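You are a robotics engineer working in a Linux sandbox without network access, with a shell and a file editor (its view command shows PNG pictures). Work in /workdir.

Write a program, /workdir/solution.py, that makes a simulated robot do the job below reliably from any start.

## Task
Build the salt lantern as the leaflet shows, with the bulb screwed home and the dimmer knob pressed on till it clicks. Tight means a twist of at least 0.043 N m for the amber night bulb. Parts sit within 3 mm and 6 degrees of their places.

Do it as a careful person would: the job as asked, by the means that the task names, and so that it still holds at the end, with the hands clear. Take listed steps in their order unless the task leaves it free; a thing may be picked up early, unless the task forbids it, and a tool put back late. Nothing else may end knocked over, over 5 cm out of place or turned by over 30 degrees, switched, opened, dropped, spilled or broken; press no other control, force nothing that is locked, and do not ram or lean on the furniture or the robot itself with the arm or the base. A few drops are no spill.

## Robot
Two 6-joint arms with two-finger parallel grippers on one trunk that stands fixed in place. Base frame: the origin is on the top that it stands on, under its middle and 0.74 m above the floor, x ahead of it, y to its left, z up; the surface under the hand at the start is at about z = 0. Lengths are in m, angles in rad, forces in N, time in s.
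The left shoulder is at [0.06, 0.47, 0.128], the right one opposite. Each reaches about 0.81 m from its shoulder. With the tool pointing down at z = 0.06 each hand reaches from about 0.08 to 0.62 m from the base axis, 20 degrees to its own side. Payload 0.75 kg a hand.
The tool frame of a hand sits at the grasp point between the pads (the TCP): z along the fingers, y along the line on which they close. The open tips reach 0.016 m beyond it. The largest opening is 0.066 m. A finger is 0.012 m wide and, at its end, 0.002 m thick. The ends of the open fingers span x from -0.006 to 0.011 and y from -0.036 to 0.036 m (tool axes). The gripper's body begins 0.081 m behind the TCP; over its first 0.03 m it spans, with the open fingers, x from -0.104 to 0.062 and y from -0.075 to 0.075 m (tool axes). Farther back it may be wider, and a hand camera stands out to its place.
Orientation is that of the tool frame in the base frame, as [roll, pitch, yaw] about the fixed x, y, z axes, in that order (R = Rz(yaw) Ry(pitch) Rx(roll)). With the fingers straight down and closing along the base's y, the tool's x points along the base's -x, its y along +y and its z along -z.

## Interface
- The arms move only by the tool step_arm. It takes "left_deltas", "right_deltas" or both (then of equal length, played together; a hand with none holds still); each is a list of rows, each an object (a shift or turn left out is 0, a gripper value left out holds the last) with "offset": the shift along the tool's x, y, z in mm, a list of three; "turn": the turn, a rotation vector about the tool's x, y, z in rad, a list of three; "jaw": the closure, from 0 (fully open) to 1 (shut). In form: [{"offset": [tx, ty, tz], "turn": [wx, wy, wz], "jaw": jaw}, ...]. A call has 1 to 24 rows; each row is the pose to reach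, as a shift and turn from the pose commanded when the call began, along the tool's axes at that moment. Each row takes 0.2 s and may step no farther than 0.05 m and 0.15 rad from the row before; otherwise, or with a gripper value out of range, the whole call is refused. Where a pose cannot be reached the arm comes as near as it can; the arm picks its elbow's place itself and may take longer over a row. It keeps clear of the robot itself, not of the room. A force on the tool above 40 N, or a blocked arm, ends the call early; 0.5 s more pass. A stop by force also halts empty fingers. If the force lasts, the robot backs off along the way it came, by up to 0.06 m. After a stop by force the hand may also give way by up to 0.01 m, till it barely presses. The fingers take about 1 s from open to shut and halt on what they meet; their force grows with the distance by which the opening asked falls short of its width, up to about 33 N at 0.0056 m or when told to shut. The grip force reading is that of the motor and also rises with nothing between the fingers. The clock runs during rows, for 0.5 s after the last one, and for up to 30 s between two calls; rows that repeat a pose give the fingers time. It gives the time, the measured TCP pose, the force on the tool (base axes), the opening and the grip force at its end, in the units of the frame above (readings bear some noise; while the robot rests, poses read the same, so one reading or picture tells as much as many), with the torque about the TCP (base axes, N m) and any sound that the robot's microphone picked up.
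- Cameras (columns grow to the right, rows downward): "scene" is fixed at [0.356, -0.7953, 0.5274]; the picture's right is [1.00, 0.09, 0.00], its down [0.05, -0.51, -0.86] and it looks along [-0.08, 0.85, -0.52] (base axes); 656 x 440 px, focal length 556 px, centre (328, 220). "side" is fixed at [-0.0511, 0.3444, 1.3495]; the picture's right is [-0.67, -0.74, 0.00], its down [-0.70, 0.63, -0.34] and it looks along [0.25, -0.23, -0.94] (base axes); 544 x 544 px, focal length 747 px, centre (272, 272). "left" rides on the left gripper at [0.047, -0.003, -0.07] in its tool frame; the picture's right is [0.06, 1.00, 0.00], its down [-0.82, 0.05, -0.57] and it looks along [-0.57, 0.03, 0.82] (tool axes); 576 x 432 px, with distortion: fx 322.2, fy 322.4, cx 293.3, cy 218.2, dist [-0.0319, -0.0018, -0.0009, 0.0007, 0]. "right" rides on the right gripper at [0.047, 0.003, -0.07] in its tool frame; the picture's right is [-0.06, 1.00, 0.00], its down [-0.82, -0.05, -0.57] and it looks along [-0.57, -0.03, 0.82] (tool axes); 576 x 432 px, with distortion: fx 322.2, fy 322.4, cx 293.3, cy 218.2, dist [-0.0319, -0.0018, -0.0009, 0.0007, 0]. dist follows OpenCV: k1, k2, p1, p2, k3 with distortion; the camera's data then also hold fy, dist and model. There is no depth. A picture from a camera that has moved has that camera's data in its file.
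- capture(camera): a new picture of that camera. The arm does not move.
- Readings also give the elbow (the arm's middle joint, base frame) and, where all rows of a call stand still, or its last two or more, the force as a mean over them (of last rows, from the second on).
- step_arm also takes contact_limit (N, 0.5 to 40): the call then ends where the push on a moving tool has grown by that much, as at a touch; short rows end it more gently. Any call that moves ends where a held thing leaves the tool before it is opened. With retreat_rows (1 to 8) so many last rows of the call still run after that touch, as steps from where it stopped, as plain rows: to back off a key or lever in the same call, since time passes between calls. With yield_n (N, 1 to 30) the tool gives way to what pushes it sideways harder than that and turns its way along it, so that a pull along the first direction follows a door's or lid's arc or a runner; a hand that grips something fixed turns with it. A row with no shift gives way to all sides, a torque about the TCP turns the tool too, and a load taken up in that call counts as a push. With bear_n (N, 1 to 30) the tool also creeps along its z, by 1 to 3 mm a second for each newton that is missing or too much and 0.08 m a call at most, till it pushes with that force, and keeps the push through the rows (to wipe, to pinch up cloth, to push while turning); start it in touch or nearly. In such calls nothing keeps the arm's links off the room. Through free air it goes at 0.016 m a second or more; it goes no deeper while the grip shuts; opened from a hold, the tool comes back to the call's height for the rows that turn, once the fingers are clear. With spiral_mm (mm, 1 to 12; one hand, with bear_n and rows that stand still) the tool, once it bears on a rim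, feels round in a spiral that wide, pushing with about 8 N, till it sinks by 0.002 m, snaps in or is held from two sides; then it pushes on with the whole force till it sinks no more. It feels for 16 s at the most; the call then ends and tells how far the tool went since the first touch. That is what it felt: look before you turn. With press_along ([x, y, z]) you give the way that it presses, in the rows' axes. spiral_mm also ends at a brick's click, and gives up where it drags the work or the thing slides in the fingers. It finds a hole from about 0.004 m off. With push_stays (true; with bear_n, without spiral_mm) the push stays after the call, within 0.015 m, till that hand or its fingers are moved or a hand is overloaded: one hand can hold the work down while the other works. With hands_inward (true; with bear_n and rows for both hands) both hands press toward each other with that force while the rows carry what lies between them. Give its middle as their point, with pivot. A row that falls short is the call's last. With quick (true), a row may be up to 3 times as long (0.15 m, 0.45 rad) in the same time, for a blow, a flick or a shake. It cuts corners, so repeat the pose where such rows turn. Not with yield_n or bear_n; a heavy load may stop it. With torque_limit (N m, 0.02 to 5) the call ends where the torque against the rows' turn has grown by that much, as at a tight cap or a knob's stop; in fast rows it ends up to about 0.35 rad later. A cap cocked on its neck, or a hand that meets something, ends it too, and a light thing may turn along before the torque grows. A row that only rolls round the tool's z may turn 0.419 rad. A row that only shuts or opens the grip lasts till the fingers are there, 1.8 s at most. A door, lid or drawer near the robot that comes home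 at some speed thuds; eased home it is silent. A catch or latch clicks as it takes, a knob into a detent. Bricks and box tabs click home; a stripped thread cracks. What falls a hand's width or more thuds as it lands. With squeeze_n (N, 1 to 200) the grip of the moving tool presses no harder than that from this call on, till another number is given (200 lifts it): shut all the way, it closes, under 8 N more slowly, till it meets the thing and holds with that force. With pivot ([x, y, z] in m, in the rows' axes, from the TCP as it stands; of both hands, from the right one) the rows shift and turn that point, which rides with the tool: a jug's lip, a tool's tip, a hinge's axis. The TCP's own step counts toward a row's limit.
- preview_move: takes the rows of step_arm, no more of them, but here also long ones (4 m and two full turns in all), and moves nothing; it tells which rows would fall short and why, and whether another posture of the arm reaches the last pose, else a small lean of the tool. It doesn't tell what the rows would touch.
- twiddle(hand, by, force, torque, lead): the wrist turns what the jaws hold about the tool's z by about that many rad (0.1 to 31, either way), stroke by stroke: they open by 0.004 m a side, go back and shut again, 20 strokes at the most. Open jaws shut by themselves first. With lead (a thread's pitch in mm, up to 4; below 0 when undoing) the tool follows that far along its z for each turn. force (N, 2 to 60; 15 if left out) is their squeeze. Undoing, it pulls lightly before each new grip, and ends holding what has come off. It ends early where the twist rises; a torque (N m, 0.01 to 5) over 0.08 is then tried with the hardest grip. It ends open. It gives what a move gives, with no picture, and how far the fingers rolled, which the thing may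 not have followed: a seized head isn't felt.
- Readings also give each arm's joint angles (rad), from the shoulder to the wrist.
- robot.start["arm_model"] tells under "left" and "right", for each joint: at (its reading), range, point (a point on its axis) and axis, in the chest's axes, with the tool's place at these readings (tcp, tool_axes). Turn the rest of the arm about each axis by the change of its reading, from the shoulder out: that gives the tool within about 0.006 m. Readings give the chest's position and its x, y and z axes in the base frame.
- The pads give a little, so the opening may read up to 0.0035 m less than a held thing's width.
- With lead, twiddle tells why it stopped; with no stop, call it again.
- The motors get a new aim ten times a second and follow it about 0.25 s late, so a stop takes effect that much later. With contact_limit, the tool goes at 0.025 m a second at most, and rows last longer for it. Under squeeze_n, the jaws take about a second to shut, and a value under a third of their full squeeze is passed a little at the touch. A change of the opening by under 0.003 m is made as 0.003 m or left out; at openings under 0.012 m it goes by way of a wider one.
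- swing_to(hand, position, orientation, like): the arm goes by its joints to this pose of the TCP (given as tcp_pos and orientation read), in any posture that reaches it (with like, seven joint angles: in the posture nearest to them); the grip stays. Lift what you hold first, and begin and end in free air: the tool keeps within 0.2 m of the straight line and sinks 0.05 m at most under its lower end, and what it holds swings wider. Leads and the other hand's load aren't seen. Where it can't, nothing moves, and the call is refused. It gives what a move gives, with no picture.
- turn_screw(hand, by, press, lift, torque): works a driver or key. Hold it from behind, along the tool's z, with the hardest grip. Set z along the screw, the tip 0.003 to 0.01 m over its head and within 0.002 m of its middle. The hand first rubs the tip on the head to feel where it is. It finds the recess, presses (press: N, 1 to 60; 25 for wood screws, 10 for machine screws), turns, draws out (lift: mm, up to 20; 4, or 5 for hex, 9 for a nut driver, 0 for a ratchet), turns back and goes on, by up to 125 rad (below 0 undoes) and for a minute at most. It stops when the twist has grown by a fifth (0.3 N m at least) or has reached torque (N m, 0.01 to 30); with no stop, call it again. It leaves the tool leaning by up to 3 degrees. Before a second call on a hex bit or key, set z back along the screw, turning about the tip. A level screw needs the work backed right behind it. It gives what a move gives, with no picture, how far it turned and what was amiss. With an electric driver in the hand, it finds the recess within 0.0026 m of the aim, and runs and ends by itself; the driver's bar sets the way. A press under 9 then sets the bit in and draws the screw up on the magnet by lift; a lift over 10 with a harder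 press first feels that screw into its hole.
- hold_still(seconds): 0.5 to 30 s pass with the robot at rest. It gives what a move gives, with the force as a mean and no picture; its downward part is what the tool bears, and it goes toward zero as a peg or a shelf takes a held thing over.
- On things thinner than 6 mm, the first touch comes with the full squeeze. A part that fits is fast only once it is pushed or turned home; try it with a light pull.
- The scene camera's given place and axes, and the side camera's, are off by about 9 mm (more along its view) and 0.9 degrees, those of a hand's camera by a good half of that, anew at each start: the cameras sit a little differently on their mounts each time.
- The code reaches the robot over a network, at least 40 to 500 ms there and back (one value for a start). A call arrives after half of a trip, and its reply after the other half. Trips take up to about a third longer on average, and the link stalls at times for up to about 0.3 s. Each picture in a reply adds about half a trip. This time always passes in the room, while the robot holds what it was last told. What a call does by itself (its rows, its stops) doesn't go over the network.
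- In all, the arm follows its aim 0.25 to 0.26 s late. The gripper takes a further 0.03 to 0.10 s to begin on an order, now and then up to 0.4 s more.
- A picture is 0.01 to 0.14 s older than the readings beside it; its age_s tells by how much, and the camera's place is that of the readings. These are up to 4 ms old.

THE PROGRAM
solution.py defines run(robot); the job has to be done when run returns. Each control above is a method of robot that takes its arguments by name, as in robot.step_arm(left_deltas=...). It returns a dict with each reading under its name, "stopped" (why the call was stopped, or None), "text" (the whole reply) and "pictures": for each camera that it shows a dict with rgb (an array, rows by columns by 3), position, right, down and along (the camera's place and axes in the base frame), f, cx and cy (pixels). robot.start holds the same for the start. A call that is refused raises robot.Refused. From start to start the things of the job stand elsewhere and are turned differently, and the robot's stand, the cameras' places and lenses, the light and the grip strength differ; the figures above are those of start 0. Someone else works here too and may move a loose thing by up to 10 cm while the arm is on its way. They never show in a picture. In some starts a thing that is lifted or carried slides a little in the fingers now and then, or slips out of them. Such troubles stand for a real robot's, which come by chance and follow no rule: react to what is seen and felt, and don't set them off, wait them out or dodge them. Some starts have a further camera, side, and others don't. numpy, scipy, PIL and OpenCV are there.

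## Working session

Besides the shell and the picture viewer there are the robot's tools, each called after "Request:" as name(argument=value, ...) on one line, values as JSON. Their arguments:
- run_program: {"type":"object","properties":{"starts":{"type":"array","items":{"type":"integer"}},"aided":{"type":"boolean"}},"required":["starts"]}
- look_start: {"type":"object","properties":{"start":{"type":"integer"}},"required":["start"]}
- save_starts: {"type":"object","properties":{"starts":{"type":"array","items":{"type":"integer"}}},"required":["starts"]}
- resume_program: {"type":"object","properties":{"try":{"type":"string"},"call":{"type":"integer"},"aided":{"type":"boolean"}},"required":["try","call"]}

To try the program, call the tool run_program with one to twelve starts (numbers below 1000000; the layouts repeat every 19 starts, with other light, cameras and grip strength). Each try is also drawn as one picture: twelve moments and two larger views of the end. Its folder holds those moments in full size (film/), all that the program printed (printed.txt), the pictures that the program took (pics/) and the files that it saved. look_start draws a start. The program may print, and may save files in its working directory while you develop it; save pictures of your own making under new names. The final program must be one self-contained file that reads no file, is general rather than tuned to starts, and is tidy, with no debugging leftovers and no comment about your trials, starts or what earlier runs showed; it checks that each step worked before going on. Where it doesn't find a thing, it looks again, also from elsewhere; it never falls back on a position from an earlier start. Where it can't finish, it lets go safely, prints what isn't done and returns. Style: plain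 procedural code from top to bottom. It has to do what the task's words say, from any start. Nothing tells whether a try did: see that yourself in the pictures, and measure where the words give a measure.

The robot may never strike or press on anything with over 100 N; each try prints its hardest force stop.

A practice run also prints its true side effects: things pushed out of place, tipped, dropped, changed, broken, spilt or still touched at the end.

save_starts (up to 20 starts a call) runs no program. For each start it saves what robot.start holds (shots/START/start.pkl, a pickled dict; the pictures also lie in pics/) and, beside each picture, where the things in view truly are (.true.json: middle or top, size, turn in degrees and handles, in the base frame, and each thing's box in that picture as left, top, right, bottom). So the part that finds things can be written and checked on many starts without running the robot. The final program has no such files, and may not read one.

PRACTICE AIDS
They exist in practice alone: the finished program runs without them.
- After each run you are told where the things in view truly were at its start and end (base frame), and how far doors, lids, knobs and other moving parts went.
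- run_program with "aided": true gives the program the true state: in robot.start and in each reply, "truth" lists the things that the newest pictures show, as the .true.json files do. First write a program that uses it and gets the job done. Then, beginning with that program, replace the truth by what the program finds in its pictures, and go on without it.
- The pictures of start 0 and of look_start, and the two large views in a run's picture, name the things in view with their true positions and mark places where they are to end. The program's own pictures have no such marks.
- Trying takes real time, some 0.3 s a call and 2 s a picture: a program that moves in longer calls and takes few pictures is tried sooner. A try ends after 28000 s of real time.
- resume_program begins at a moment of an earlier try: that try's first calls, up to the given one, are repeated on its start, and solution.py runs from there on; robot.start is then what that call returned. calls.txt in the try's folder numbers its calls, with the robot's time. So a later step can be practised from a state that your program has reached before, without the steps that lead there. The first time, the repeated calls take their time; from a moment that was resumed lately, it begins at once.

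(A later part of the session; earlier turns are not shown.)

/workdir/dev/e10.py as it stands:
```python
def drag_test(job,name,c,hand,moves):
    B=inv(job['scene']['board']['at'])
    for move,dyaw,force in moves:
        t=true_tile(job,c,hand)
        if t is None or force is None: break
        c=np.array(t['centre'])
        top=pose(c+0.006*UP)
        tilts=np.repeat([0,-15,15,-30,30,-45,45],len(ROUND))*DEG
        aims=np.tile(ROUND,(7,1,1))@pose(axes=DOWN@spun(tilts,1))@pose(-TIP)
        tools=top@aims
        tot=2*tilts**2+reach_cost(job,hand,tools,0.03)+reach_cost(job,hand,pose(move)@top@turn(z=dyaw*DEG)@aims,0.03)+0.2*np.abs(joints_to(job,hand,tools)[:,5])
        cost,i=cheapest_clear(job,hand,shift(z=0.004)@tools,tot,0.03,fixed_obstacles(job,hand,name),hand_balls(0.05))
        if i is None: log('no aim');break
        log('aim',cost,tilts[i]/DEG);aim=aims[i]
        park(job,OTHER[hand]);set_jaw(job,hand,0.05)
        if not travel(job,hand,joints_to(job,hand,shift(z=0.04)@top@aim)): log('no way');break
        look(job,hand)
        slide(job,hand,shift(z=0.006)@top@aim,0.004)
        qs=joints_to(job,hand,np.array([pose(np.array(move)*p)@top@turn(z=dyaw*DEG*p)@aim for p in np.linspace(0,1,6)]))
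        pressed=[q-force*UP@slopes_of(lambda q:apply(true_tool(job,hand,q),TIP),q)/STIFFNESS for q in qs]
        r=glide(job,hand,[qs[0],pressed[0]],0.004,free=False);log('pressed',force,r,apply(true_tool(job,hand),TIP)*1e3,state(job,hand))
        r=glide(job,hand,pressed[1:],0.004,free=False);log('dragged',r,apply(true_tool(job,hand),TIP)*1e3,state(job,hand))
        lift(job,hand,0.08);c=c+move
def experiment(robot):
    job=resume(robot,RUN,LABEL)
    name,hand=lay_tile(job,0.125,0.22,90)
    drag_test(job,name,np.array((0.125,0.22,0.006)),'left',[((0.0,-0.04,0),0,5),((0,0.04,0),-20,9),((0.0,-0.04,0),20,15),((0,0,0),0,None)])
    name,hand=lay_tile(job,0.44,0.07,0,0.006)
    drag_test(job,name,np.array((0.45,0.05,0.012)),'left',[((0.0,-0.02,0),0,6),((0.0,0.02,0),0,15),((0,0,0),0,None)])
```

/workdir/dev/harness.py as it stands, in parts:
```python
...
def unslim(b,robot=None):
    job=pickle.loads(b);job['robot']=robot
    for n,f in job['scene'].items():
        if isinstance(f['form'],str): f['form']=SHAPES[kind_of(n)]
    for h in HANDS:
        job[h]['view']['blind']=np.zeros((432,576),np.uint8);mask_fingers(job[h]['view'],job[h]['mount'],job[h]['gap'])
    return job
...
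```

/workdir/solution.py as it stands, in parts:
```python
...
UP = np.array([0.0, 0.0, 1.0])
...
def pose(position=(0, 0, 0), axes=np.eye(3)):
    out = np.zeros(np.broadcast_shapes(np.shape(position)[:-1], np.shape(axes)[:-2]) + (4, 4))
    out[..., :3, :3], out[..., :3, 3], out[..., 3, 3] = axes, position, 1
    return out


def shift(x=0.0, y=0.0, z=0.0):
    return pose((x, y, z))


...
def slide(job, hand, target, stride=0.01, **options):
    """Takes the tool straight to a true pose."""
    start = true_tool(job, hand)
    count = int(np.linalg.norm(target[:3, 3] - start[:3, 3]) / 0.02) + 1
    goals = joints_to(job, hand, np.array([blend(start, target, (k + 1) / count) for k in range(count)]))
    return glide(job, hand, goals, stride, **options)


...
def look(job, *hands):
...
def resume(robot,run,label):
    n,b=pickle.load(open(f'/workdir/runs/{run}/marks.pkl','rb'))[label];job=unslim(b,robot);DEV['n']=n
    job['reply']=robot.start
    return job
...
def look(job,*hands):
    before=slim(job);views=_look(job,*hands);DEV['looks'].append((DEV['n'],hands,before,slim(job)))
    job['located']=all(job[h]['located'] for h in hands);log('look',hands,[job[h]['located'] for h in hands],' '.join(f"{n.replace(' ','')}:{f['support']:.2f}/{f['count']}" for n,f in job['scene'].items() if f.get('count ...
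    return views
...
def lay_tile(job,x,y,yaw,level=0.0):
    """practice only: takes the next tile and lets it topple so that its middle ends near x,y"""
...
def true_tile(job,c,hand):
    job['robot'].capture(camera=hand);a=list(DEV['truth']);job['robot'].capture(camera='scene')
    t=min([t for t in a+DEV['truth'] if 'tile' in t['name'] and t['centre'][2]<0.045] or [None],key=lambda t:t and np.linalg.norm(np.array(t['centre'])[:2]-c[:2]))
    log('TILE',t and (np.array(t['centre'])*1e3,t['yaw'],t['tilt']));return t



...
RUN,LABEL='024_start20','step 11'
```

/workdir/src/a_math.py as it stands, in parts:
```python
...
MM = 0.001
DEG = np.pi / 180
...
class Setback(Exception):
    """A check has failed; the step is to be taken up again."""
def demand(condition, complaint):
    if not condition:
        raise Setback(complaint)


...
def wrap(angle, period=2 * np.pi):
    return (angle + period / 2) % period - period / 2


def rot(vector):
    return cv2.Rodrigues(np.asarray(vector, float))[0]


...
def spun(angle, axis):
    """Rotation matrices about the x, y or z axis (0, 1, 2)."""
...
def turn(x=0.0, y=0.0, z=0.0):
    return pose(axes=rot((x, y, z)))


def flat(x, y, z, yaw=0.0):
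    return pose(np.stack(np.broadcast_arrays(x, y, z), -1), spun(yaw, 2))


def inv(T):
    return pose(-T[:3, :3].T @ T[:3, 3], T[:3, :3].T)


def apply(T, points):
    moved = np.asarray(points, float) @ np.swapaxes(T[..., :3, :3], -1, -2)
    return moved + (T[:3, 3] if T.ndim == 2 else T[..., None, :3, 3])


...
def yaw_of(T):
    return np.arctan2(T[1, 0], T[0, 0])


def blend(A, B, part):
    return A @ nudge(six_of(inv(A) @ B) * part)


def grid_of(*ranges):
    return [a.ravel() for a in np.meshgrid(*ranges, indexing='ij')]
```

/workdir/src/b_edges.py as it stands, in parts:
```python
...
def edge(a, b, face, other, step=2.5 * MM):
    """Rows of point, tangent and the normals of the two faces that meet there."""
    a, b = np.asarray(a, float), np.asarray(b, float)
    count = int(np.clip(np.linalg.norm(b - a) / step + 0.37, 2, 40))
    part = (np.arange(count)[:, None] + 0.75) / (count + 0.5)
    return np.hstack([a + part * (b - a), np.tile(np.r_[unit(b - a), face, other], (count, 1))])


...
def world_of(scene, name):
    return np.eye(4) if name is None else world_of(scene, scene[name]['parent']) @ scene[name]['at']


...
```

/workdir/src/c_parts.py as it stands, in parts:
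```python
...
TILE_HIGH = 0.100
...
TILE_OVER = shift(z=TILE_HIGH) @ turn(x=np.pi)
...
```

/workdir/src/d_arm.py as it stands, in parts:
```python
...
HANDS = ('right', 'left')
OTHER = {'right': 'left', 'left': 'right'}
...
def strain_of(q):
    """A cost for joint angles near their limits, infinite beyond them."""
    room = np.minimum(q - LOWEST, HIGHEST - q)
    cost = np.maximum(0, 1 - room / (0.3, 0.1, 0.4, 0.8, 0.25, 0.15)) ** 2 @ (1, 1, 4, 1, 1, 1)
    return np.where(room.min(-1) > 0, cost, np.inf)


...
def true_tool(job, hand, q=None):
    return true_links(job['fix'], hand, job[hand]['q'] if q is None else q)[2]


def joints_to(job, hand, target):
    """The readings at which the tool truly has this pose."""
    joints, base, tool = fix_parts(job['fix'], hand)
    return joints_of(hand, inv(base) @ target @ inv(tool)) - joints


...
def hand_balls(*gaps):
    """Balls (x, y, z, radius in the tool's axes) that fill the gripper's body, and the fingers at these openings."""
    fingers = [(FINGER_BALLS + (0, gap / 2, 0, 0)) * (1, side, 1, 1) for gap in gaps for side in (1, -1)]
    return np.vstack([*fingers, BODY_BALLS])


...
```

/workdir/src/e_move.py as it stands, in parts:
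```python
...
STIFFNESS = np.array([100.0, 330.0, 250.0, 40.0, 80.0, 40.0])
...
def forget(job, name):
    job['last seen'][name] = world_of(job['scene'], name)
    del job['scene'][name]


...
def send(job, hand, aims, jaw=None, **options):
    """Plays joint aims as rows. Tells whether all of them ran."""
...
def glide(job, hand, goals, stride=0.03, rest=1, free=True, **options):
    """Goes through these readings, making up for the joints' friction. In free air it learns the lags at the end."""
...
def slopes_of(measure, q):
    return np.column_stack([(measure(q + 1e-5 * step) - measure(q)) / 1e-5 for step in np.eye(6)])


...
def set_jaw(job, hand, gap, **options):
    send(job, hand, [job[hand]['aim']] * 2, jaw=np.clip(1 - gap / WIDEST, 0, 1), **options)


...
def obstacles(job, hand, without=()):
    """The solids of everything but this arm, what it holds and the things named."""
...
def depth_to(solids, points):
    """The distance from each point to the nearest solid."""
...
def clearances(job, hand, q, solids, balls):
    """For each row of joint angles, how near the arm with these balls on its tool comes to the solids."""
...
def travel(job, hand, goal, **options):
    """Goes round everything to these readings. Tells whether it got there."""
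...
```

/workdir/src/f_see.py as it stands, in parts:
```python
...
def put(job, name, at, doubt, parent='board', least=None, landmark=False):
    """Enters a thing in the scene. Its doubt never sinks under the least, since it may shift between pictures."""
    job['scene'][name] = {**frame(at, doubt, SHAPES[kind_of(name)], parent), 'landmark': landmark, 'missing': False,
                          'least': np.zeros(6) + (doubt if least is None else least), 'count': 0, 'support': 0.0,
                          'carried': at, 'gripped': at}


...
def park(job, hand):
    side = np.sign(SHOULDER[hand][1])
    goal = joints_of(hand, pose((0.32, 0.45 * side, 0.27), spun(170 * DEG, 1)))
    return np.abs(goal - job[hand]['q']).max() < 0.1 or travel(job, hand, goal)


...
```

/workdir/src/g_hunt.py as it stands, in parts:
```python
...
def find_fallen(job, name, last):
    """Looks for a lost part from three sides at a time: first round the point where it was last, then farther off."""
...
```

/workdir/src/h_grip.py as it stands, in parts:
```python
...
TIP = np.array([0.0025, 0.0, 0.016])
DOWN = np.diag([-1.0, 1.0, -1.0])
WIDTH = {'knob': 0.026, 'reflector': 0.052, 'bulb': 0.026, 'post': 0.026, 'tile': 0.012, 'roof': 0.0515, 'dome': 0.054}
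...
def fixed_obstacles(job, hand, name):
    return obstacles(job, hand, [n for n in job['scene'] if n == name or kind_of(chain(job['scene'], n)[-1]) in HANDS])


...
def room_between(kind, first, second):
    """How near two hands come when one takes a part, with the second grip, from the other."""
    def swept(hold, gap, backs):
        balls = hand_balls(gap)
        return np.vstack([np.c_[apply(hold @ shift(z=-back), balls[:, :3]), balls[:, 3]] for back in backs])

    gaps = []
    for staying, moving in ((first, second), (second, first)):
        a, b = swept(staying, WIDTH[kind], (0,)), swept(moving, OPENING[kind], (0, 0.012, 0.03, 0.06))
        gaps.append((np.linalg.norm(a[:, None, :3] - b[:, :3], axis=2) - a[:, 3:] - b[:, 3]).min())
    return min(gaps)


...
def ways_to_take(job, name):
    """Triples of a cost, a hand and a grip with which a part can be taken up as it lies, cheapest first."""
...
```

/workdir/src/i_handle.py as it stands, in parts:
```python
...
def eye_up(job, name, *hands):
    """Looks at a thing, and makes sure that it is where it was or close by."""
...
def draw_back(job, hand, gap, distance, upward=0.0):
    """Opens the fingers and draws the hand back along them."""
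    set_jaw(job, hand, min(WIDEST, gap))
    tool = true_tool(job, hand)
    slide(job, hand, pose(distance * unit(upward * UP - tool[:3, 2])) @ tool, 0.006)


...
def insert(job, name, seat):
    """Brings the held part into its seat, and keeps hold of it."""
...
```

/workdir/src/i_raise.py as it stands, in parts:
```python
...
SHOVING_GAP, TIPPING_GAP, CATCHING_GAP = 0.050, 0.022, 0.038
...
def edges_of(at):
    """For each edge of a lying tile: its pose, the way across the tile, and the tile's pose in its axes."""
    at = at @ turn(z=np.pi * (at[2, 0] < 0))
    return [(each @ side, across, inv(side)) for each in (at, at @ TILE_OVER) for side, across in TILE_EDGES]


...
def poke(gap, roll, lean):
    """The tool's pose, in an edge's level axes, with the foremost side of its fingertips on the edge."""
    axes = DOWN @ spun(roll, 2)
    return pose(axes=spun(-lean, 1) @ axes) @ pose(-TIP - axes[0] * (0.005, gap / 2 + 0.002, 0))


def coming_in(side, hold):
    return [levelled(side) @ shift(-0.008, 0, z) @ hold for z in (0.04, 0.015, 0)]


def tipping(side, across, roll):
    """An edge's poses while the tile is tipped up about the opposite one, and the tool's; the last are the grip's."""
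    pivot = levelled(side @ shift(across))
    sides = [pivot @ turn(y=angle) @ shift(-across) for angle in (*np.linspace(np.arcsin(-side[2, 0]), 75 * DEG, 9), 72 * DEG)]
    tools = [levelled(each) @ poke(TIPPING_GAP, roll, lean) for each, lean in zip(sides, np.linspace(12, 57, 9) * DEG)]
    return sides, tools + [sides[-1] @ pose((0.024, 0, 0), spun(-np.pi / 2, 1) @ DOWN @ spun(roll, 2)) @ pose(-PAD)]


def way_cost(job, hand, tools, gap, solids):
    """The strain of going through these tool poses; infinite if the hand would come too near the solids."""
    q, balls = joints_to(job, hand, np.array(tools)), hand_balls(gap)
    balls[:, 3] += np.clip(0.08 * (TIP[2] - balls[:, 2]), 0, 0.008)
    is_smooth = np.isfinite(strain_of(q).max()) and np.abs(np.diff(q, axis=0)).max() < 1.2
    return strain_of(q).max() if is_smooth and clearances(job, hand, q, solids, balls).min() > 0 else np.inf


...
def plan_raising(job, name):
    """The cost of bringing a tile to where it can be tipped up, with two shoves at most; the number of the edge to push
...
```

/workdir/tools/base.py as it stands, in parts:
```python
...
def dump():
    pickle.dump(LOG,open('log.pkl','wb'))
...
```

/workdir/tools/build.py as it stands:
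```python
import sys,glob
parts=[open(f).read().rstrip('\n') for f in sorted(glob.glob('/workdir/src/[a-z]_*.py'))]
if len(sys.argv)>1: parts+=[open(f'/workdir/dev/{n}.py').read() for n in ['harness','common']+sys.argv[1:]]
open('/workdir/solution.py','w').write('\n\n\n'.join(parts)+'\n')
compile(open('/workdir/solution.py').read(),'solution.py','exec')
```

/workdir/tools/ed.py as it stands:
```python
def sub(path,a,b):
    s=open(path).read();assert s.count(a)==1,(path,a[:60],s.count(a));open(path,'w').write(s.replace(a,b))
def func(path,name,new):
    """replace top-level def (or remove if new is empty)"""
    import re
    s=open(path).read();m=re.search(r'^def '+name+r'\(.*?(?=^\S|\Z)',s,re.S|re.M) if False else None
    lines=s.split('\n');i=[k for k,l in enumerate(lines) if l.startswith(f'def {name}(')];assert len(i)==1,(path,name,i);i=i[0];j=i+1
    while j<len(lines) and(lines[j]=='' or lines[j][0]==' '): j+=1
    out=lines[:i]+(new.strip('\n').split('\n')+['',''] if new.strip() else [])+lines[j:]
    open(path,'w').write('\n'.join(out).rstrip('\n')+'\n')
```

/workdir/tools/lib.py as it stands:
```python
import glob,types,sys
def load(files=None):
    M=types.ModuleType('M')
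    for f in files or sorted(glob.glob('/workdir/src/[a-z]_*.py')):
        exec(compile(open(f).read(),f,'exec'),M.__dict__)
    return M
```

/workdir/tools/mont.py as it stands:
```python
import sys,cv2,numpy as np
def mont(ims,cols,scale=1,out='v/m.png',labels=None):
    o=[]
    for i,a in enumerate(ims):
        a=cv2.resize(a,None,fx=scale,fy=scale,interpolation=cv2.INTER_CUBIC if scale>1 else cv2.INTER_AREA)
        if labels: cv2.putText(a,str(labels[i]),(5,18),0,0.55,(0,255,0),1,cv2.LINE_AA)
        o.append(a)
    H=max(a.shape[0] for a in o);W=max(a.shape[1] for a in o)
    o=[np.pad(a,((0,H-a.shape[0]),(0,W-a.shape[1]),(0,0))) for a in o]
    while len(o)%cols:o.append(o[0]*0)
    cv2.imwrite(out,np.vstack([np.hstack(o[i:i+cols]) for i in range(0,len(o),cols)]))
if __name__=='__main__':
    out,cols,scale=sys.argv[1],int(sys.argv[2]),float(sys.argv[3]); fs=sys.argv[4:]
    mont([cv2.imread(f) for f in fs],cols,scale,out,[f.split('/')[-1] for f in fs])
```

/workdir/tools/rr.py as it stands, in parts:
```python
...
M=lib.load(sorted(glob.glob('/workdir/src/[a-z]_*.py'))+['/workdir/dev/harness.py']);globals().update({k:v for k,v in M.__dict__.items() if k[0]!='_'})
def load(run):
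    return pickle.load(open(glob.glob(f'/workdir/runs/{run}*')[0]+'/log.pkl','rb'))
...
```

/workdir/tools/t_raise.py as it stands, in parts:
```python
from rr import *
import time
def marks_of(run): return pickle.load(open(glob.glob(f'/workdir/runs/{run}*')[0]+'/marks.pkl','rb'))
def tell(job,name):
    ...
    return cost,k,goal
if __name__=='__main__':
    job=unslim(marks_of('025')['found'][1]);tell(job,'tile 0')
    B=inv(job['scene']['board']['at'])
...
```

Request:
resume_program(try="024_start20", call=327, aided=true)

```text
start 20: the program ran to its end; ended at 993 s after 89 calls; force stops 0; side effects: none; picture: runs/028_start20/film.png
truly, at the start (base frame, m): lantern plinth middle [0.304, 0.041, 0.034], turned 12.0 degrees; brass reflector middle [0.218, -0.157, 0.012], turned -29.0 degrees; grooved post middle [0.371, -0.1, 0.069], turned -90.0 degrees; grooved post middle [0.371, -0.17, 0.069], turned -90.0 degrees; grooved post middle [0.441, -0.1, 0.069], turned -90.0 degrees; grooved post middle [0.441, -0.17, 0.069], turned -90.0 degrees; salt tile middle [0.281, 0.225, 0.056], turned -90.0 degrees; salt tile middle [0.331, 0.225, 0.056], turned -90.0 degrees; salt tile middle [0.381, 0.225, 0.056], turned -90.0 degrees; salt tile middle [0.431, 0.225, 0.056], turned -90.0 degrees; lantern roof middle [0.336, 0.385, 0.026], turned -90.0 degrees; salt dome middle [0.237, -0.296, 0.027], turned -46.0 degrees; amber night bulb middle [0.434, -0.283, 0.019], turned 44.0 degrees; brass dimmer knob middle [0.488, -0.254, 0.014], turned -160.0 degrees; project board middle [0.356, 0.05, 0.011], turned -90.0 degrees; lantern leaflet middle [0.618, 0.028, 0.133], turned -90.0 degrees
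truly, at the end (base frame, m): lantern plinth middle [0.303, 0.042, 0.034], turned 12.0 degrees; brass reflector middle [0.3, 0.06, 0.042], turned -62.0 degrees; grooved post middle [0.342, 0.124, 0.085], turned 12.0 degrees; grooved post middle [0.236, 0.101, 0.085], turned 102.0 degrees; grooved post middle [0.364, 0.018, 0.085], turned -78.0 degrees; grooved post middle [0.258, -0.004, 0.085], turned -168.0 degrees; salt tile middle [0.281, 0.225, 0.056], turned -90.0 degrees; salt tile middle [0.331, 0.225, 0.056], turned -90.0 degrees; salt tile middle [0.154, 0.052, 0.006], turned 12.0 degrees; salt tile middle [0.431, 0.225, 0.056], turned -90.0 degrees; lantern roof middle [0.336, 0.385, 0.026], turned -90.0 degrees; salt dome middle [0.237, -0.296, 0.027], turned -46.0 degrees; amber night bulb middle [0.3, 0.059, 0.078], turned -98.0 degrees; brass dimmer knob middle [0.32, -0.035, 0.044], turned -45.0 degrees; project board middle [0.356, 0.05, 0.011], turned -90.0 degrees; lantern leaflet middle [0.618, 0.028, 0.133], turned -90.0 degrees
ast):
  File "solution.py", line 2825, in run
    try: (globals().get('experiment') or _run)(Proxy(robot))
         ~~~~~~~~~~~~~~~~~~~~~~~~~~~~~~~~~~~~~^^^^^^^^^^^^^^
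  File "solution.py", line 2953, in experiment
    name,hand=lay_tile(job,0.44,0.07,0,0.006)
              ~~~~~~~~^^^^^^^^^^^^^^^^^^^^^^^
  File "solution.py", line 2907, in lay_tile
    name=take_part(job,'tile');hand=job['scene'][name]['parent'];best=None
  File "solution.py", line 2591, in take_part
    hand = raise_tile(job, name)
  File "solution.py", line 2521, in raise_tile
    raise Setback('the tile seems to lie where the hands cannot take it')
<run_path>.Setback: the tile seems to lie where the hands cannot take it
```

```bash
cd /workdir && cat runs/028_start20/log.txt | grep -v "look\|eye" | cut -c1-220 | head -40
```

```text
[329] PICK tile 2 left tilt -10 z 56
[337]    got [ 0.  0. -0.] F [-0.   0.8  5.4] gap 11.4
[339] lay left 0.00
[347] TILE (array([118., 208.,   6.]), -2.0, 90)
[347] aim 0.06 0.00
[352] pressed 5 True [118.  210.4   9.9] F [-0.2 -0.8  1.2] gap 50.4
[353] dragged True [119.2 171.3  10.4] F [-0.5  5.2  4.6] gap 50.4
[356] TILE (array([147., 120.,   6.]), 1.0, 90)
[356] aim 0.10 0.00
[361] pressed 9 True [146.6 120.3  11.7] F [-0.3 -0.7 15.3] gap 50.2
[362] dragged True [145.5 158.8  11.8] F [ 0.4 -6.5  3.5] gap 50.1
[365] TILE (array([146., 124.,   6.]), -1.0, 90)
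[365] aim 0.10 0.00
[370] pressed 15 True [146.1 124.5  11.6] F [ 0.2  1.8 21.3] gap 49.9
[371] dragged True [144.2  88.8  12. ] F [-3.  11.9 19.1] gap 49.1
[374] TILE (array([144.,  95.,   6.]), 12.0, 90)
[416] Traceback (most recent call last):
  File "solution.py", line 2825, in run
    try: (globals().get('experiment') or _run)(Proxy(robot))
         ~~~~~~~~~~~~~~~~~~~~~~~~~~~~~~~~~~~~~^^^^^^^^^^^^^^
  File "solution.py", line 2953, in experiment
    name,hand=lay_tile(job,0.44,0.07,0,0.006)
              ~~~~~~~~^^^^^^^^^^^^^^^^^^^^^^^
  File "solution.py", line 2907, in lay_tile
    name=take_part(job,'tile');hand=job['scene'][name]['parent'];best=None
  File "solution.py", line 2591, in take_part
    hand = raise_tile(job, name)
  File "solution.py", line 2521, in raise_tile
    raise Setback('the tile seems to lie where the hands cannot take it')
<run_path>.Setback: the tile seems to lie where the hands cannot take it

[416] END cpu 20.60
```

```bash
cd /workdir && python3 - <<'E'
import sys;sys.path.insert(0,'tools')
from rr import *
D=load('028')
ims=[];lab=[]
for n,name,kw,r in D['calls']:
    if name=='capture' and 345<n<376 and kw['camera']=='left':
        ims.append(cv2.imdecode(r['pictures']['left']['png'],1));lab.append(str(n)+str([(t['centre'],t['yaw']) for t in r.get('truth',[]) if 'tile' in t['name'] and t['centre'][2]<.04]))
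print(lab)
mont(ims,4,0.6,'v/a.png',[l[:3] for l in lab])
E
```

```text
['346[([0.118, 0.208, 0.006], -2.0)]', '350[([0.144, 0.136, 0.006], -2.0)]', '355[([0.147, 0.12, 0.006], 1.0)]', '359[([0.147, 0.12, 0.006], 1.0)]', '364[([0.146, 0.124, 0.006], -1.0)]', '368[([0.146, 0.124, 0.006], -1.0)]', '373[([0.144, 0.095, 0.006], 12.0)]']
```

View /workdir/v/a.png

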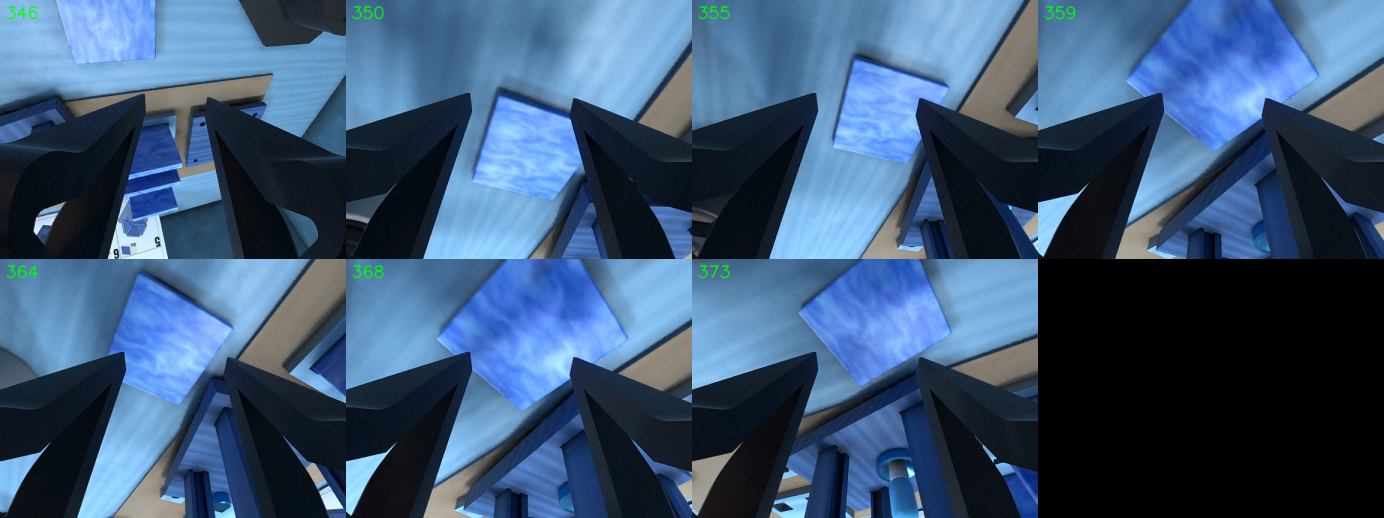

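```bash
cd /workdir && python3 - <<'E'
import re
s=open('dev/e10.py').read()
s=s[:s.index('def experiment')]
s=s.replace("        look(job,hand)\n","        look(job,hand);t=true_tile(job,c,hand);c=np.array(t['centre']);top=pose(c+0.006*UP);slide(job,hand,shift(z=0.03)@top@aim)\n")
s=s.replace("        t=true_tile(job,c,hand)\n        if t is None","        t=true_tile(job,c,hand)\n        if t is None")
s+='''def experiment(robot):
    job=resume(robot,RUN,LABEL)
    name,hand=lay_tile(job,0.125,0.22,90);job['built']['gone',0]=name
    drag_test(job,name,np.array((0.125,0.22,0.006)),'left',[((-0.01,0.05,0),0,22),((0,0.05,0),-20,15),((0.0,-0.05,0),20,22),((0,0.05,0),0,10),((0,0,0),0,None)])
    name,hand=lay_tile(job,0.44,0.07,0,0.006)
    drag_test(job,name,np.array((0.45,0.05,0.012)),'left',[((0.0,-0.03,0),0,22),((0.0,0.03,0),0,15),((0,0,0),0,None)])
'''
open('dev/e10.py','w').write(s)
E
python3 tools/build.py lay e10 && echo "RUN,LABEL='024_start20','step 11'" >> solution.py
```

```text
(no output)
```

Request:
resume_program(try="024_start20", call=327, aided=true)

```text
start 20: the program ran to its end; ended at 1003 s after 112 calls; force stops 0; side effects: none; picture: runs/029_start20/film.png
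truly, at the start (base frame, m): lantern plinth middle [0.304, 0.041, 0.034], turned 12.0 degrees; brass reflector middle [0.218, -0.157, 0.012], turned -29.0 degrees; grooved post middle [0.371, -0.1, 0.069], turned -90.0 degrees; grooved post middle [0.371, -0.17, 0.069], turned -90.0 degrees; grooved post middle [0.441, -0.1, 0.069], turned -90.0 degrees; grooved post middle [0.441, -0.17, 0.069], turned -90.0 degrees; salt tile middle [0.281, 0.225, 0.056], turned -90.0 degrees; salt tile middle [0.331, 0.225, 0.056], turned -90.0 degrees; salt tile middle [0.381, 0.225, 0.056], turned -90.0 degrees; salt tile middle [0.431, 0.225, 0.056], turned -90.0 degrees; lantern roof middle [0.336, 0.385, 0.026], turned -90.0 degrees; salt dome middle [0.237, -0.296, 0.027], turned -46.0 degrees; amber night bulb middle [0.434, -0.283, 0.019], turned 44.0 degrees; brass dimmer knob middle [0.488, -0.254, 0.014], turned -160.0 degrees; project board middle [0.356, 0.05, 0.011], turned -90.0 degrees; lantern leaflet middle [0.618, 0.028, 0.133], turned -90.0 degrees
truly, at the end (base frame, m): lantern plinth middle [0.303, 0.042, 0.034], turned 12.0 degrees; brass reflector middle [0.3, 0.06, 0.042], turned -62.0 degrees; grooved post middle [0.342, 0.124, 0.085], turned 12.0 degrees; grooved post middle [0.236, 0.101, 0.085], turned 101.0 degrees; grooved post middle [0.364, 0.018, 0.085], turned -78.0 degrees; grooved post middle [0.258, -0.004, 0.085], turned -168.0 degrees; salt tile middle [0.281, 0.225, 0.056], turned -90.0 degrees; salt tile middle [0.331, 0.225, 0.056], turned -90.0 degrees; salt tile middle [0.138, 0.124, 0.006], turned 10.0 degrees; salt tile middle [0.439, 0.089, 0.012], turned 91.0 degrees; lantern roof middle [0.336, 0.385, 0.026], turned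 -90.0 degrees; salt dome middle [0.237, -0.296, 0.027], turned -46.0 degrees; amber night bulb middle [0.3, 0.059, 0.078], turned -98.0 degrees; brass dimmer knob middle [0.32, -0.035, 0.044], turned -45.0 degrees; project board middle [0.356, 0.05, 0.011], turned -90.0 degrees; lantern leaflet middle [0.618, 0.028, 0.133], turned -90.0 degrees
```

```bash
cd /workdir; cat runs/029_start20/log.txt | grep -v "look\|eye" | cut -c1-220 | head -50
```

```text
[329] PICK tile 2 left tilt -10 z 56
[337]    got [ 0.4  0.  -0.4] F [0.9 0.1 6. ] gap 11.4
[339] lay left 0.00
[347] TILE (array([119., 207.,   6.]), -1.0, 90)
[347] aim 0.17 15.00
[352] TILE (array([145., 135.,   6.]), 0.0, 90)
[355] pressed 22 True [144.8 135.6  13. ] F [-0.6  4.  28.1] gap 50.1
[356] dragged True [136.2 179.3  13. ] F [ 1.9 -8.4 13.6] gap 50.2
[359] TILE (array([141., 151.,   6.]), 0.0, 90)
[359] aim 0.00 0.00
[364] TILE (array([141., 151.,   6.]), 0.0, 90)
[367] pressed 15 True [140.5 150.7  11.8] F [ 0.2 -1.1 18.8] gap 50.2
[368] dragged True [138.  198.9  11.7] F [-0.3 -6.2  7.4] gap 50.2
[371] TILE (array([140., 159.,   6.]), -3.0, 90)
[371] aim 0.00 0.00
[376] TILE (array([140., 159.,   6.]), -3.0, 90)
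[379] pressed 22 True [140.  159.2  11.5] F [ 0.2 -3.5 24.2] gap 50.2
[380] dragged True [137.8 115.1  11.9] F [-2.3 12.4 28. ] gap 49.4
[383] TILE (array([138., 115.,   6.]), 12.0, 90)
[383] aim 0.01 0.00
[388] TILE (array([138., 115.,   6.]), 12.0, 90)
[391] pressed 10 True [137.5 115.2  11.7] F [-0.5  1.7 17.5] gap 50.2
[392] dragged True [137.  164.2  11.7] F [ 1.  -5.   4.7] gap 50.4
[395] TILE (array([138., 124.,   6.]), 10.0, 90)
[395] PICK tile 3 left tilt -10 z 56
[404]    got [0.4 0.  0.6] F [-1.3  0.3  4.2] gap 11.4
[406] lay left 0.08
[414] TILE (array([444.,  82.,  12.]), 92.0, 90)
[414] aim 0.38 -15.00
[419] TILE (array([444.,  82.,  12.]), 92.0, 90)
[422] pressed 22 True [444.5  82.4  19.8] F [ 6.9 -7.1 27.1] gap 49.8
[423] dragged True [454.4  69.3  19.8] F [-7.2 12.5 25.6] gap 49.6
[426] TILE (array([444.,  81.,  12.]), 92.0, 90)
[426] aim 0.16 0.00
[432] TILE (array([444.,  81.,  12.]), 92.0, 90)
[435] pressed 15 True [444.5  80.9  18.3] F [-0.1 -0.5 19.3] gap 50.1
[436] dragged True [435.2  99.7  18.4] F [ 5.7 -8.6 12.4] gap 49.3
[439] TILE (array([439.,  89.,  12.]), 91.0, 90)
[439] END cpu 7.11
```

```bash
cd /workdir && nproc && python3 - <<'E'
import sys;sys.path.insert(0,'tools')
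from ed import *
sub('src/i_raise.py',"""    balls[:, 3] += np.clip(0.08 * (TIP[2] - balls[:, 2]), 0, 0.008)
""","""    balls[:, 3] += np.clip(0.08 * (TIP[2] - balls[:, 2]) - 0.003, -0.003, 0.005)
""")
E
cat > tools/t_cover.py <<'E'
from t_raise import *
from multiprocessing import Pool
RUNS=[f'024_start{s}' for s in (19,20,21,25,26,27,28,29,30,32,36,37)]
def sample(seed):
    rng=np.random.default_rng(seed);run=RUNS[seed%12];m=marks_of(run)
    label=rng.choice([l for l in m if l.startswith('tile') and l.endswith('held')]);job=unslim(m[label][1]);name=label[:6]
    sc=job['scene'];B=sc['board']['at'];a=apply(B,(0,.175,0));b=world_of(sc,'plinth')[:3,3]
    del sc[name]
    solids=fixed_obstacles(job,None,name)
    while True:
        c=a+(b-a)*rng.uniform(0.2,1)+np.r_[rng.normal(0,0.09,2),0];yaw=rng.uniform(0,2*np.pi)
        g=np.column_stack(grid_of(np.linspace(-.05,.05,9),np.linspace(-.045,.045,9),[0.]))
        pts=apply(flat(c[0],c[1],0.,yaw),g)
        if depth_to(solids,pts+0.0105*UP).min()<0.003 or depth_to(solids,pts+0.03*UP).min()<0.003: continue
        onmat=depth_to(solids,pts+0.004*UP)<0.001
        T=flat(c[0],c[1],0.006,yaw)
        if onmat.mean()>0.5: T=shift(z=0.006)@T
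        elif onmat.any():
            s=np.sign(B[0,3]-c[0]);u=B[:3,0]*s;d=(pts-c*(1,1,0))@u;edge=d[onmat].min();ang=np.arctan2(0.006,edge-d.min())
            p=c*(1,1,0)+u*d.min();T=pose(p)@pose(axes=rot(-ang*np.cross(UP,u)))@pose(-p)@T
        break
    put(job,name,inv(B)@T@turn(y=np.pi/2)@shift(z=-.05),0.001)
    return job,name
def two_hands(job,name):
    at,solids=world_of(job['scene'],name),fixed_obstacles(job,None,name);best=np.inf
    E=edges_of(at)
    for k,(side,across,_) in enumerate(E):
        far=E[(k+2)%4][0]
        for hand in HANDS:
            c=min(way_cost(job,hand,coming_in(side,poke(TIPPING_GAP,roll,12*DEG))+tipping(side,across,roll)[1],TIPPING_GAP,solids) for roll in(np.pi/2,-np.pi/2))
            if np.isfinite(c):
                w=min(way_cost(job,OTHER[hand],coming_in(far,poke(0.03,roll,lean*DEG)),0.03,solids) for roll in (0,np.pi) for lean in (25,40,55))
                best=min(best,c+w)
    return best
def one(seed):
    job,name=sample(seed);t=time.time();c=M.plan_raising(job,name)[0]
    return seed,(inv(job['scene']['board']['at'])@world_of(job['scene'],name)@shift(z=.05))[:2,3],c,two_hands(job,name),time.time()-t
if __name__=='__main__':
    R=Pool(4).map(one,range(int(sys.argv[1])))
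    A=np.array([(*r[1],*r[2:]) for r in R]);a=A[:,2]<40;b=A[:,3]<40
    print('shove',a.mean(),'two hands',b.mean(),'either',(a|b).mean(),'fallback',np.isfinite(A[:,2]).mean(),'t',A[:,4].mean())
    for nm,s in(('near',A[:,0]<-0.1),('mid',abs(A[:,0])<=0.1),('far',A[:,0]>0.1)): print(nm,s.sum(),a[s].mean().round(2),b[s].mean().round(2),(a|b)[s].mean().round(2))
    pickle.dump(R,open('v/cover.pkl','wb'))
E
OMP_NUM_THREADS=1 python3 tools/t_cover.py 96
```

```text
2
shove 0.5625 two hands 0.08333333333333333 either 0.5833333333333334 fallback 0.8958333333333334 t 1.1543336510658264
near 86 0.62 0.08 0.64
mid 2 0.5 0.5 0.5
far 8 0.0 0.0 0.0
```

```bash
cd /workdir && cat > tools/t_map.py <<'E'
from t_cover import *
def top(job,name,goal=None,k=None):
    im=np.full((330,260,3),255,np.uint8)
    def px(p): return np.int32(np.c_[p[:,0]*400,330-(p[:,1]+0.28)*400])
    S=fixed_obstacles(job,None,name)
    for s in S[np.argsort(S[:,2]+S[:,14])]:
        if s[12:14].max()>0.45 or s[2]+s[14]<0.001: continue
        c=np.column_stack(grid_of(*[(-1,1)]*3))*s[12:15]@s[3:12].reshape(3,3).T+s[:3]
        h=c[:,2].max();g=int(max(60,230-h*1500));cv2.fillConvexPoly(im,cv2.convexHull(px(c)),(g,g,g))
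    c=apply(world_of(job['scene'],name),[(0,-.045,0),(0,.045,0),(0,.045,.1),(0,-.045,.1)]);cv2.polylines(im,[px(c)],True,(255,0,0),2)
    if goal is not None:
        side,ac,_=edges_of(world_of(job['scene'],name))[k];p=px(np.array([side[:3,3],goal[:3,3]]));cv2.arrowedLine(im,tuple(p[0]),tuple(p[1]),(0,150,0),2)
    return im
if __name__=='__main__':
    R=pickle.load(open('v/cover.pkl','rb'));bad=[r for r in R if r[2]>=40][:int(sys.argv[1])];ims=[]
    for r in bad:
        job,name=sample(r[0]);c,k,g=M.plan_raising(job,name);ims.append(top(job,name,g if np.isfinite(c) else None,k))
    mont(ims,6,0.9,'v/a.png',[f'{r[0]} {r[2]:.0f}' for r in bad])
E
python3 tools/t_map.py 24
```

```text
(no output)
```

View /workdir/v/a.png

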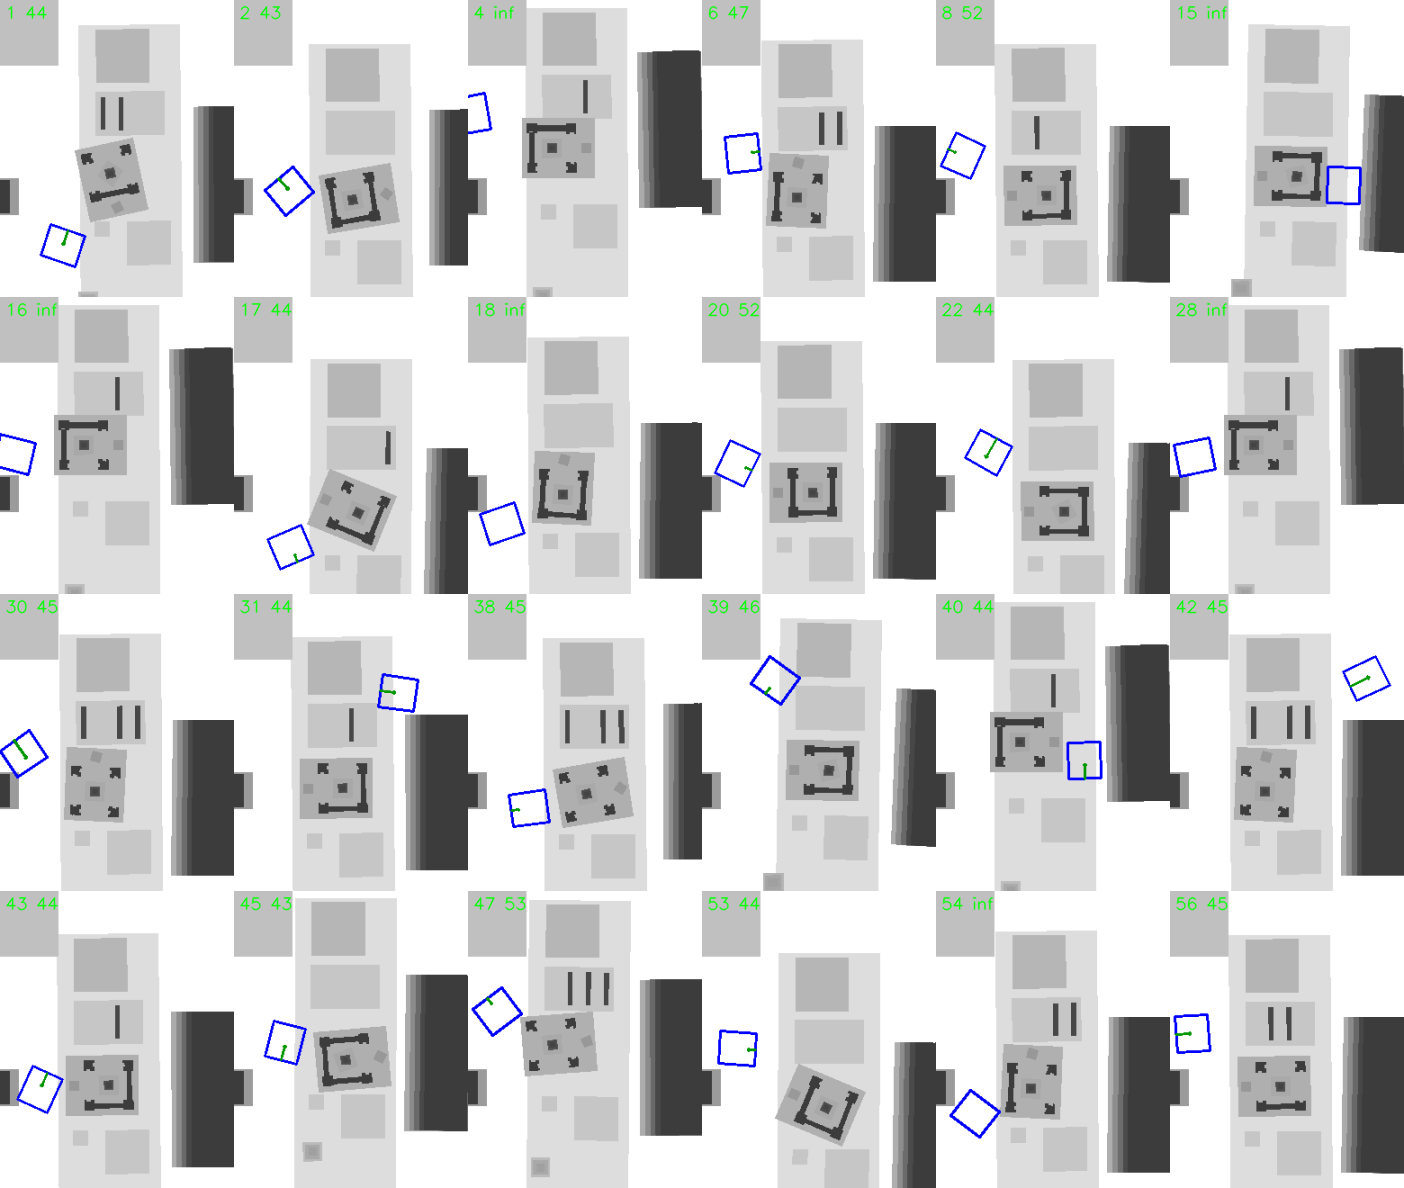

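```bash
cd /workdir && cat > src/i_raise.py <<'E'
# ---------------------------------------------------------------- raising a tile that lies flat
# The jaws cannot span it. It is shoved against a side of the mat, a rack or the plinth, tipped up there with one
# finger, let sink back on to the other and gripped. An edge's axes: origin in its middle, x across the tile, z up.

TILE_EDGES = ((pose((0, 0, TILE_HIGH), [(0, 0, 1), (0, 1, 0), (-1, 0, 0)]), TILE_HIGH),
              (pose((0, 0.045, TILE_HIGH / 2), [(0, 0, 1), (-1, 0, 0), (0, -1, 0)]), 0.090))
SHOVING_GAP, TIPPING_GAP, CATCHING_GAP = 0.050, 0.022, 0.038
TIPPING_PUSH = 10


def edges_of(at):
    """For each edge of a lying tile: its pose, the way across the tile, and the tile's pose in its axes."""
    at = at @ turn(z=np.pi * (at[2, 0] < 0))
    return [(each @ side, across, inv(side)) for each in (at, at @ TILE_OVER) for side, across in TILE_EDGES]


def levelled(side):
    return flat(*side[:3, 3], yaw_of(side))


def poke(gap, roll, lean, tilt=0.0):
    """The tool's pose, in an edge's level axes, with the foremost side of its fingertips on the edge."""
    axes = DOWN @ spun(roll, 2)
    return pose(axes=spun(-lean, 1) @ axes @ spun(tilt, 1)) @ pose(-TIP - axes[0] * (0.005, gap / 2 + 0.002, 0))


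def coming_in(side, hold):
    return [levelled(side) @ shift(-0.008, 0, z) @ hold for z in (0.04, 0.015, 0)]


def tipping(side, across, roll, tilt):
    """An edge's poses while the tile is tipped up about the opposite one, and the tool's; the last are the grip's."""
    pivot = levelled(side @ shift(across))
    angles = *np.linspace(np.arcsin(-side[2, 0]), 75 * DEG, 9), 72 * DEG
    sides = [pivot @ turn(y=angle) @ shift(-across) for angle in angles]
    tools = [levelled(each) @ poke(TIPPING_GAP, roll, lean, tilt) for each, lean in zip(sides, np.linspace(8, 57, 9) * DEG)]
    return sides, tools + [sides[-1] @ shift(0.026) @ poke(-0.004, roll, np.pi / 2, tilt)]


def way_cost(job, hand, tools, gap, solids):
    """The strain of going through these tool poses; infinite if the hand would come too near the solids."""
    q, balls = joints_to(job, hand, np.array(tools)), hand_balls(gap)
    balls[:, 3] += np.clip(0.08 * (TIP[2] - balls[:, 2]) - 0.003, -0.003, 0.005)
    is_smooth = np.isfinite(strain_of(q).max()) and np.abs(np.diff(q, axis=0)).max() < 1.2
    return strain_of(q).max() if is_smooth and clearances(job, hand, q, solids, balls).min() > 0 else np.inf


def plan_tipping(job, side, across, solids):
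    """The cost, hand, roll and tilt for tipping a tile up by this edge."""
    options = []
    for roll, tilt in zip(*grid_of((np.pi / 2, -np.pi / 2), np.arange(-40, 41, 20) * DEG)):
        tools = coming_in(side, poke(TIPPING_GAP, roll, 8 * DEG, tilt)) + tipping(side, across, roll, tilt)[1]
        options += [(way_cost(job, hand, tools, TIPPING_GAP, solids) + 6 * tilt ** 2, hand, roll, tilt) for hand in HANDS]
    return min(options)


def plan_shove(job, side, goal, solids):
    """The cost, hand, roll and lean for shoving an edge to the goal with both fingertips."""
    options = []
    for roll, lean in zip(*grid_of((0, np.pi), np.array([-35, -15, 5, 25, 45]) * DEG)):
        hold = poke(SHOVING_GAP, roll, lean)
        tools = coming_in(side, hold) + [levelled(blend(side, goal, part)) @ hold for part in np.linspace(0, 1, 6)]
        extra = 2 + 15 * np.linalg.norm((goal - side)[:3, 3]) + 2 * (lean - 0.3) ** 2
        options += [(way_cost(job, hand, tools, SHOVING_GAP, solids) + extra, hand, roll, lean) for hand in HANDS]
    return min(options)


def runs_of(side, across, solids):
    """How far five points of the opposite edge can go level before they meet one of the solids."""
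    steps = np.arange(0, 0.24, 0.002)
    points = apply(side, [(across, y * MM, z * MM) for y in (-48, -24, 0, 24, 48) for z in (-3, 3)])
    points = points[:, None] + np.outer(steps, levelled(side)[:3, 0])
    met = depth_to(solids, points.reshape(-1, 3)).reshape(5, 2, -1).min(1) < 0.0005
    return np.where(met.any(1), steps[met.argmax(1)], np.inf)


def squared(side, across, to):
    """An edge's pose when the tile has been turned about its middle till it is square to this pose."""
    middle = pose(apply(side, (across / 2, 0, 0)))
    return middle @ turn(z=wrap(yaw_of(to) - yaw_of(side), np.pi / 2)) @ inv(middle) @ side


def berth_of(job, side, across, solids):
    """Where an edge is when the tile has been shoved square against a side of the board or the plinth; or None."""
    for wall in ('board', 'plinth'):
        square = squared(side, across, world_of(job['scene'], wall))
        runs = runs_of(square, across, obstacles(job, None, [name for name in job['scene'] if name != wall]))[1:4]
        if runs.max() < min(1, runs_of(square, across, solids).min() + 0.005):
            return pose(runs[1] * levelled(square)[:3, 0]) @ square
    return None


def is_berthed(side, berth):
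    return (berth is not None and np.linalg.norm((berth - side)[:3, 3]) < 0.009
            and berth[:3, 0] @ side[:3, 0] > np.cos(7 * DEG))


def plan_raising(job, name):
    """The cost of bringing a tile to where it can be tipped up, with two shoves at most; the number of the edge to push
    first, and its goal. Where there is no such way, any shove is better than none."""
    at, solids = world_of(job['scene'], name), fixed_obstacles(job, None, name)
    rim = np.column_stack(grid_of([0.0], np.linspace(-0.045, 0.045, 7), np.linspace(0, TILE_HIGH, 7)))

    def finish(side, across):
        berth = berth_of(job, side, across, solids)
        cost = np.inf if berth is None else plan_tipping(job, berth, across, solids)[0]
        if np.isfinite(cost) and not is_berthed(side, berth):
            cost += plan_shove(job, side, berth, solids)[0]
        return cost, berth

    plans = [(*finish(side, across), k) for k, (side, across, _) in enumerate(edges_of(at))]
    for k, (side, across, tile) in enumerate(edges_of(at)):
        for start in (side, squared(side, across, job['scene']['board']['at'])):
            for distance in np.arange(0.02, min(0.2, runs_of(start, across, solids).min() - 0.004), 0.025):
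                goal = pose(distance * levelled(start)[:3, 0]) @ start
                cost = plan_shove(job, side, goal, solids)[0]
                if cost >= min(plan[0] for plan in plans):
                    break
                sunk = shift(z=min(0, 0.007 - depth_to(solids, apply(goal @ tile, rim)).min())) @ goal @ tile
                fallback = 40 + 100 * np.linalg.norm((apply(sunk, rim).mean(0) - (0.17, 0.2, 0))[:2]) + 5 * job['dice'].random()
                plans.append((cost + min(fallback, *[finish(*each[:2])[0] for each in edges_of(sunk)]), goal, k))
    cost, goal, k = min(plans, key=lambda plan: plan[0])
    return cost, k, goal


def come_to_edge(job, name, k, hand, gap, hold):
    """Brings the fingertips down beside an edge of a lying tile, and gives what edges_of tells of it."""
    def way():
        return joints_to(job, hand, np.array(coming_in(edges_of(world_of(job['scene'], name))[k][0], hold)))

    park(job, OTHER[hand])
    set_jaw(job, hand, gap)
    demand(travel(job, hand, way()[0]), 'there is no way to the tile')
    for step in (1, 2):
        eye_up(job, name, hand)
        demand(glide(job, hand, way()[step:step + 1], 0.003, free=False), 'the fingers do not get beside the tile')
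    return edges_of(world_of(job['scene'], name))[k]


def shove(job, name, k, goal):
    scene = job['scene']
    _, hand, roll, lean = plan_shove(job, edges_of(world_of(scene, name))[k][0], goal, fixed_obstacles(job, None, name))
    hold = poke(SHOVING_GAP, roll, lean)
    side, _, tile = come_to_edge(job, name, k, hand, SHOVING_GAP, hold)
    tools = np.array([levelled(blend(side, goal @ shift(0.002), part)) @ hold for part in np.linspace(0, 1, 8)])
    glide(job, hand, joints_to(job, hand, tools), 0.004, free=False)
    forget(job, name)
    job['last seen'][name] = goal @ tile @ shift(z=TILE_HIGH / 2)
    slide(job, hand, pose(0.04 * UP - 0.012 * goal[:3, 0]) @ true_tool(job, hand), 0.006)


def tip_up(job, name, k):
    """Tips a berthed tile up, pushing it along itself all the while, and takes it."""
    solids = fixed_obstacles(job, None, name)
    side, across, _ = edges_of(world_of(job['scene'], name))[k]
    _, hand, roll, tilt = plan_tipping(job, berth_of(job, side, across, solids), across, solids)
    side, across, tile = come_to_edge(job, name, k, hand, TIPPING_GAP, poke(TIPPING_GAP, roll, 8 * DEG, tilt))
    berth = berth_of(job, side, across, solids)
    demand(is_berthed(side, berth), 'the tile has no backing')
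    sides, tools = tipping(berth, across, roll, tilt)
    goals = joints_to(job, hand, np.array(tools))
    pressed = [q + TIPPING_PUSH * each[:3, 0] @ slopes_of(lambda q: apply(true_tool(job, hand, q), TIP), q) / STIFFNESS
               for q, each in zip(goals[:-1], sides)]
    forget(job, name)
    if glide(job, hand, [goals[0], *pressed, goals[-2]], 0.004, free=False):
        set_jaw(job, hand, CATCHING_GAP)
        slide(job, hand, tools[-1], 0.004, free=False)
        set_jaw(job, hand, 0.0, squeeze_n=200)
        send(job, hand, [job[hand]['aim']] * 3)
    if abs(job[hand]['gap'] + 0.0015 - WIDTH['tile']) > 0.004:
        draw_back(job, hand, CATCHING_GAP, 0.04, 1.0)
        raise Setback('the tile did not tip up')
    put(job, name, inv(tools[-1]) @ sides[-1] @ tile, 0.0, hand)
    job['scene'][name]['width'] = job[hand]['gap']
    return hand


def raise_tile(job, name):
    """Takes up a tile that lies too flat for the jaws; gives the hand that holds it."""
    for _ in range(6):
        cost, k, goal = plan_raising(job, name)
        if not np.isfinite(cost):
            break
        if is_berthed(edges_of(world_of(job['scene'], name))[k][0], goal):
            return tip_up(job, name, k)
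        shove(job, name, k, goal)
        demand(find_fallen(job, name, job['last seen'][name][:3, 3]), 'the tile is not to be found')
        demand(not ways_to_take(job, name), 'the tile lies otherwise than expected')
    forget(job, name)
    raise Setback('the tile seems to lie where the hands cannot take it')
E
sed -i 's/two_hands(job,name),time/np.inf,time/; s/Pool(4)/Pool(2)/' tools/t_cover.py; OMP_NUM_THREADS=1 python3 tools/t_cover.py 96;python3 tools/t_map.py 18
```

```text
shove 0.8020833333333334 two hands 0.0 either 0.8020833333333334 fallback 0.96875 t 2.68914645165205
near 86 0.85 0.0 0.85
mid 2 1.0 0.0 1.0
far 8 0.25 0.0 0.25
```

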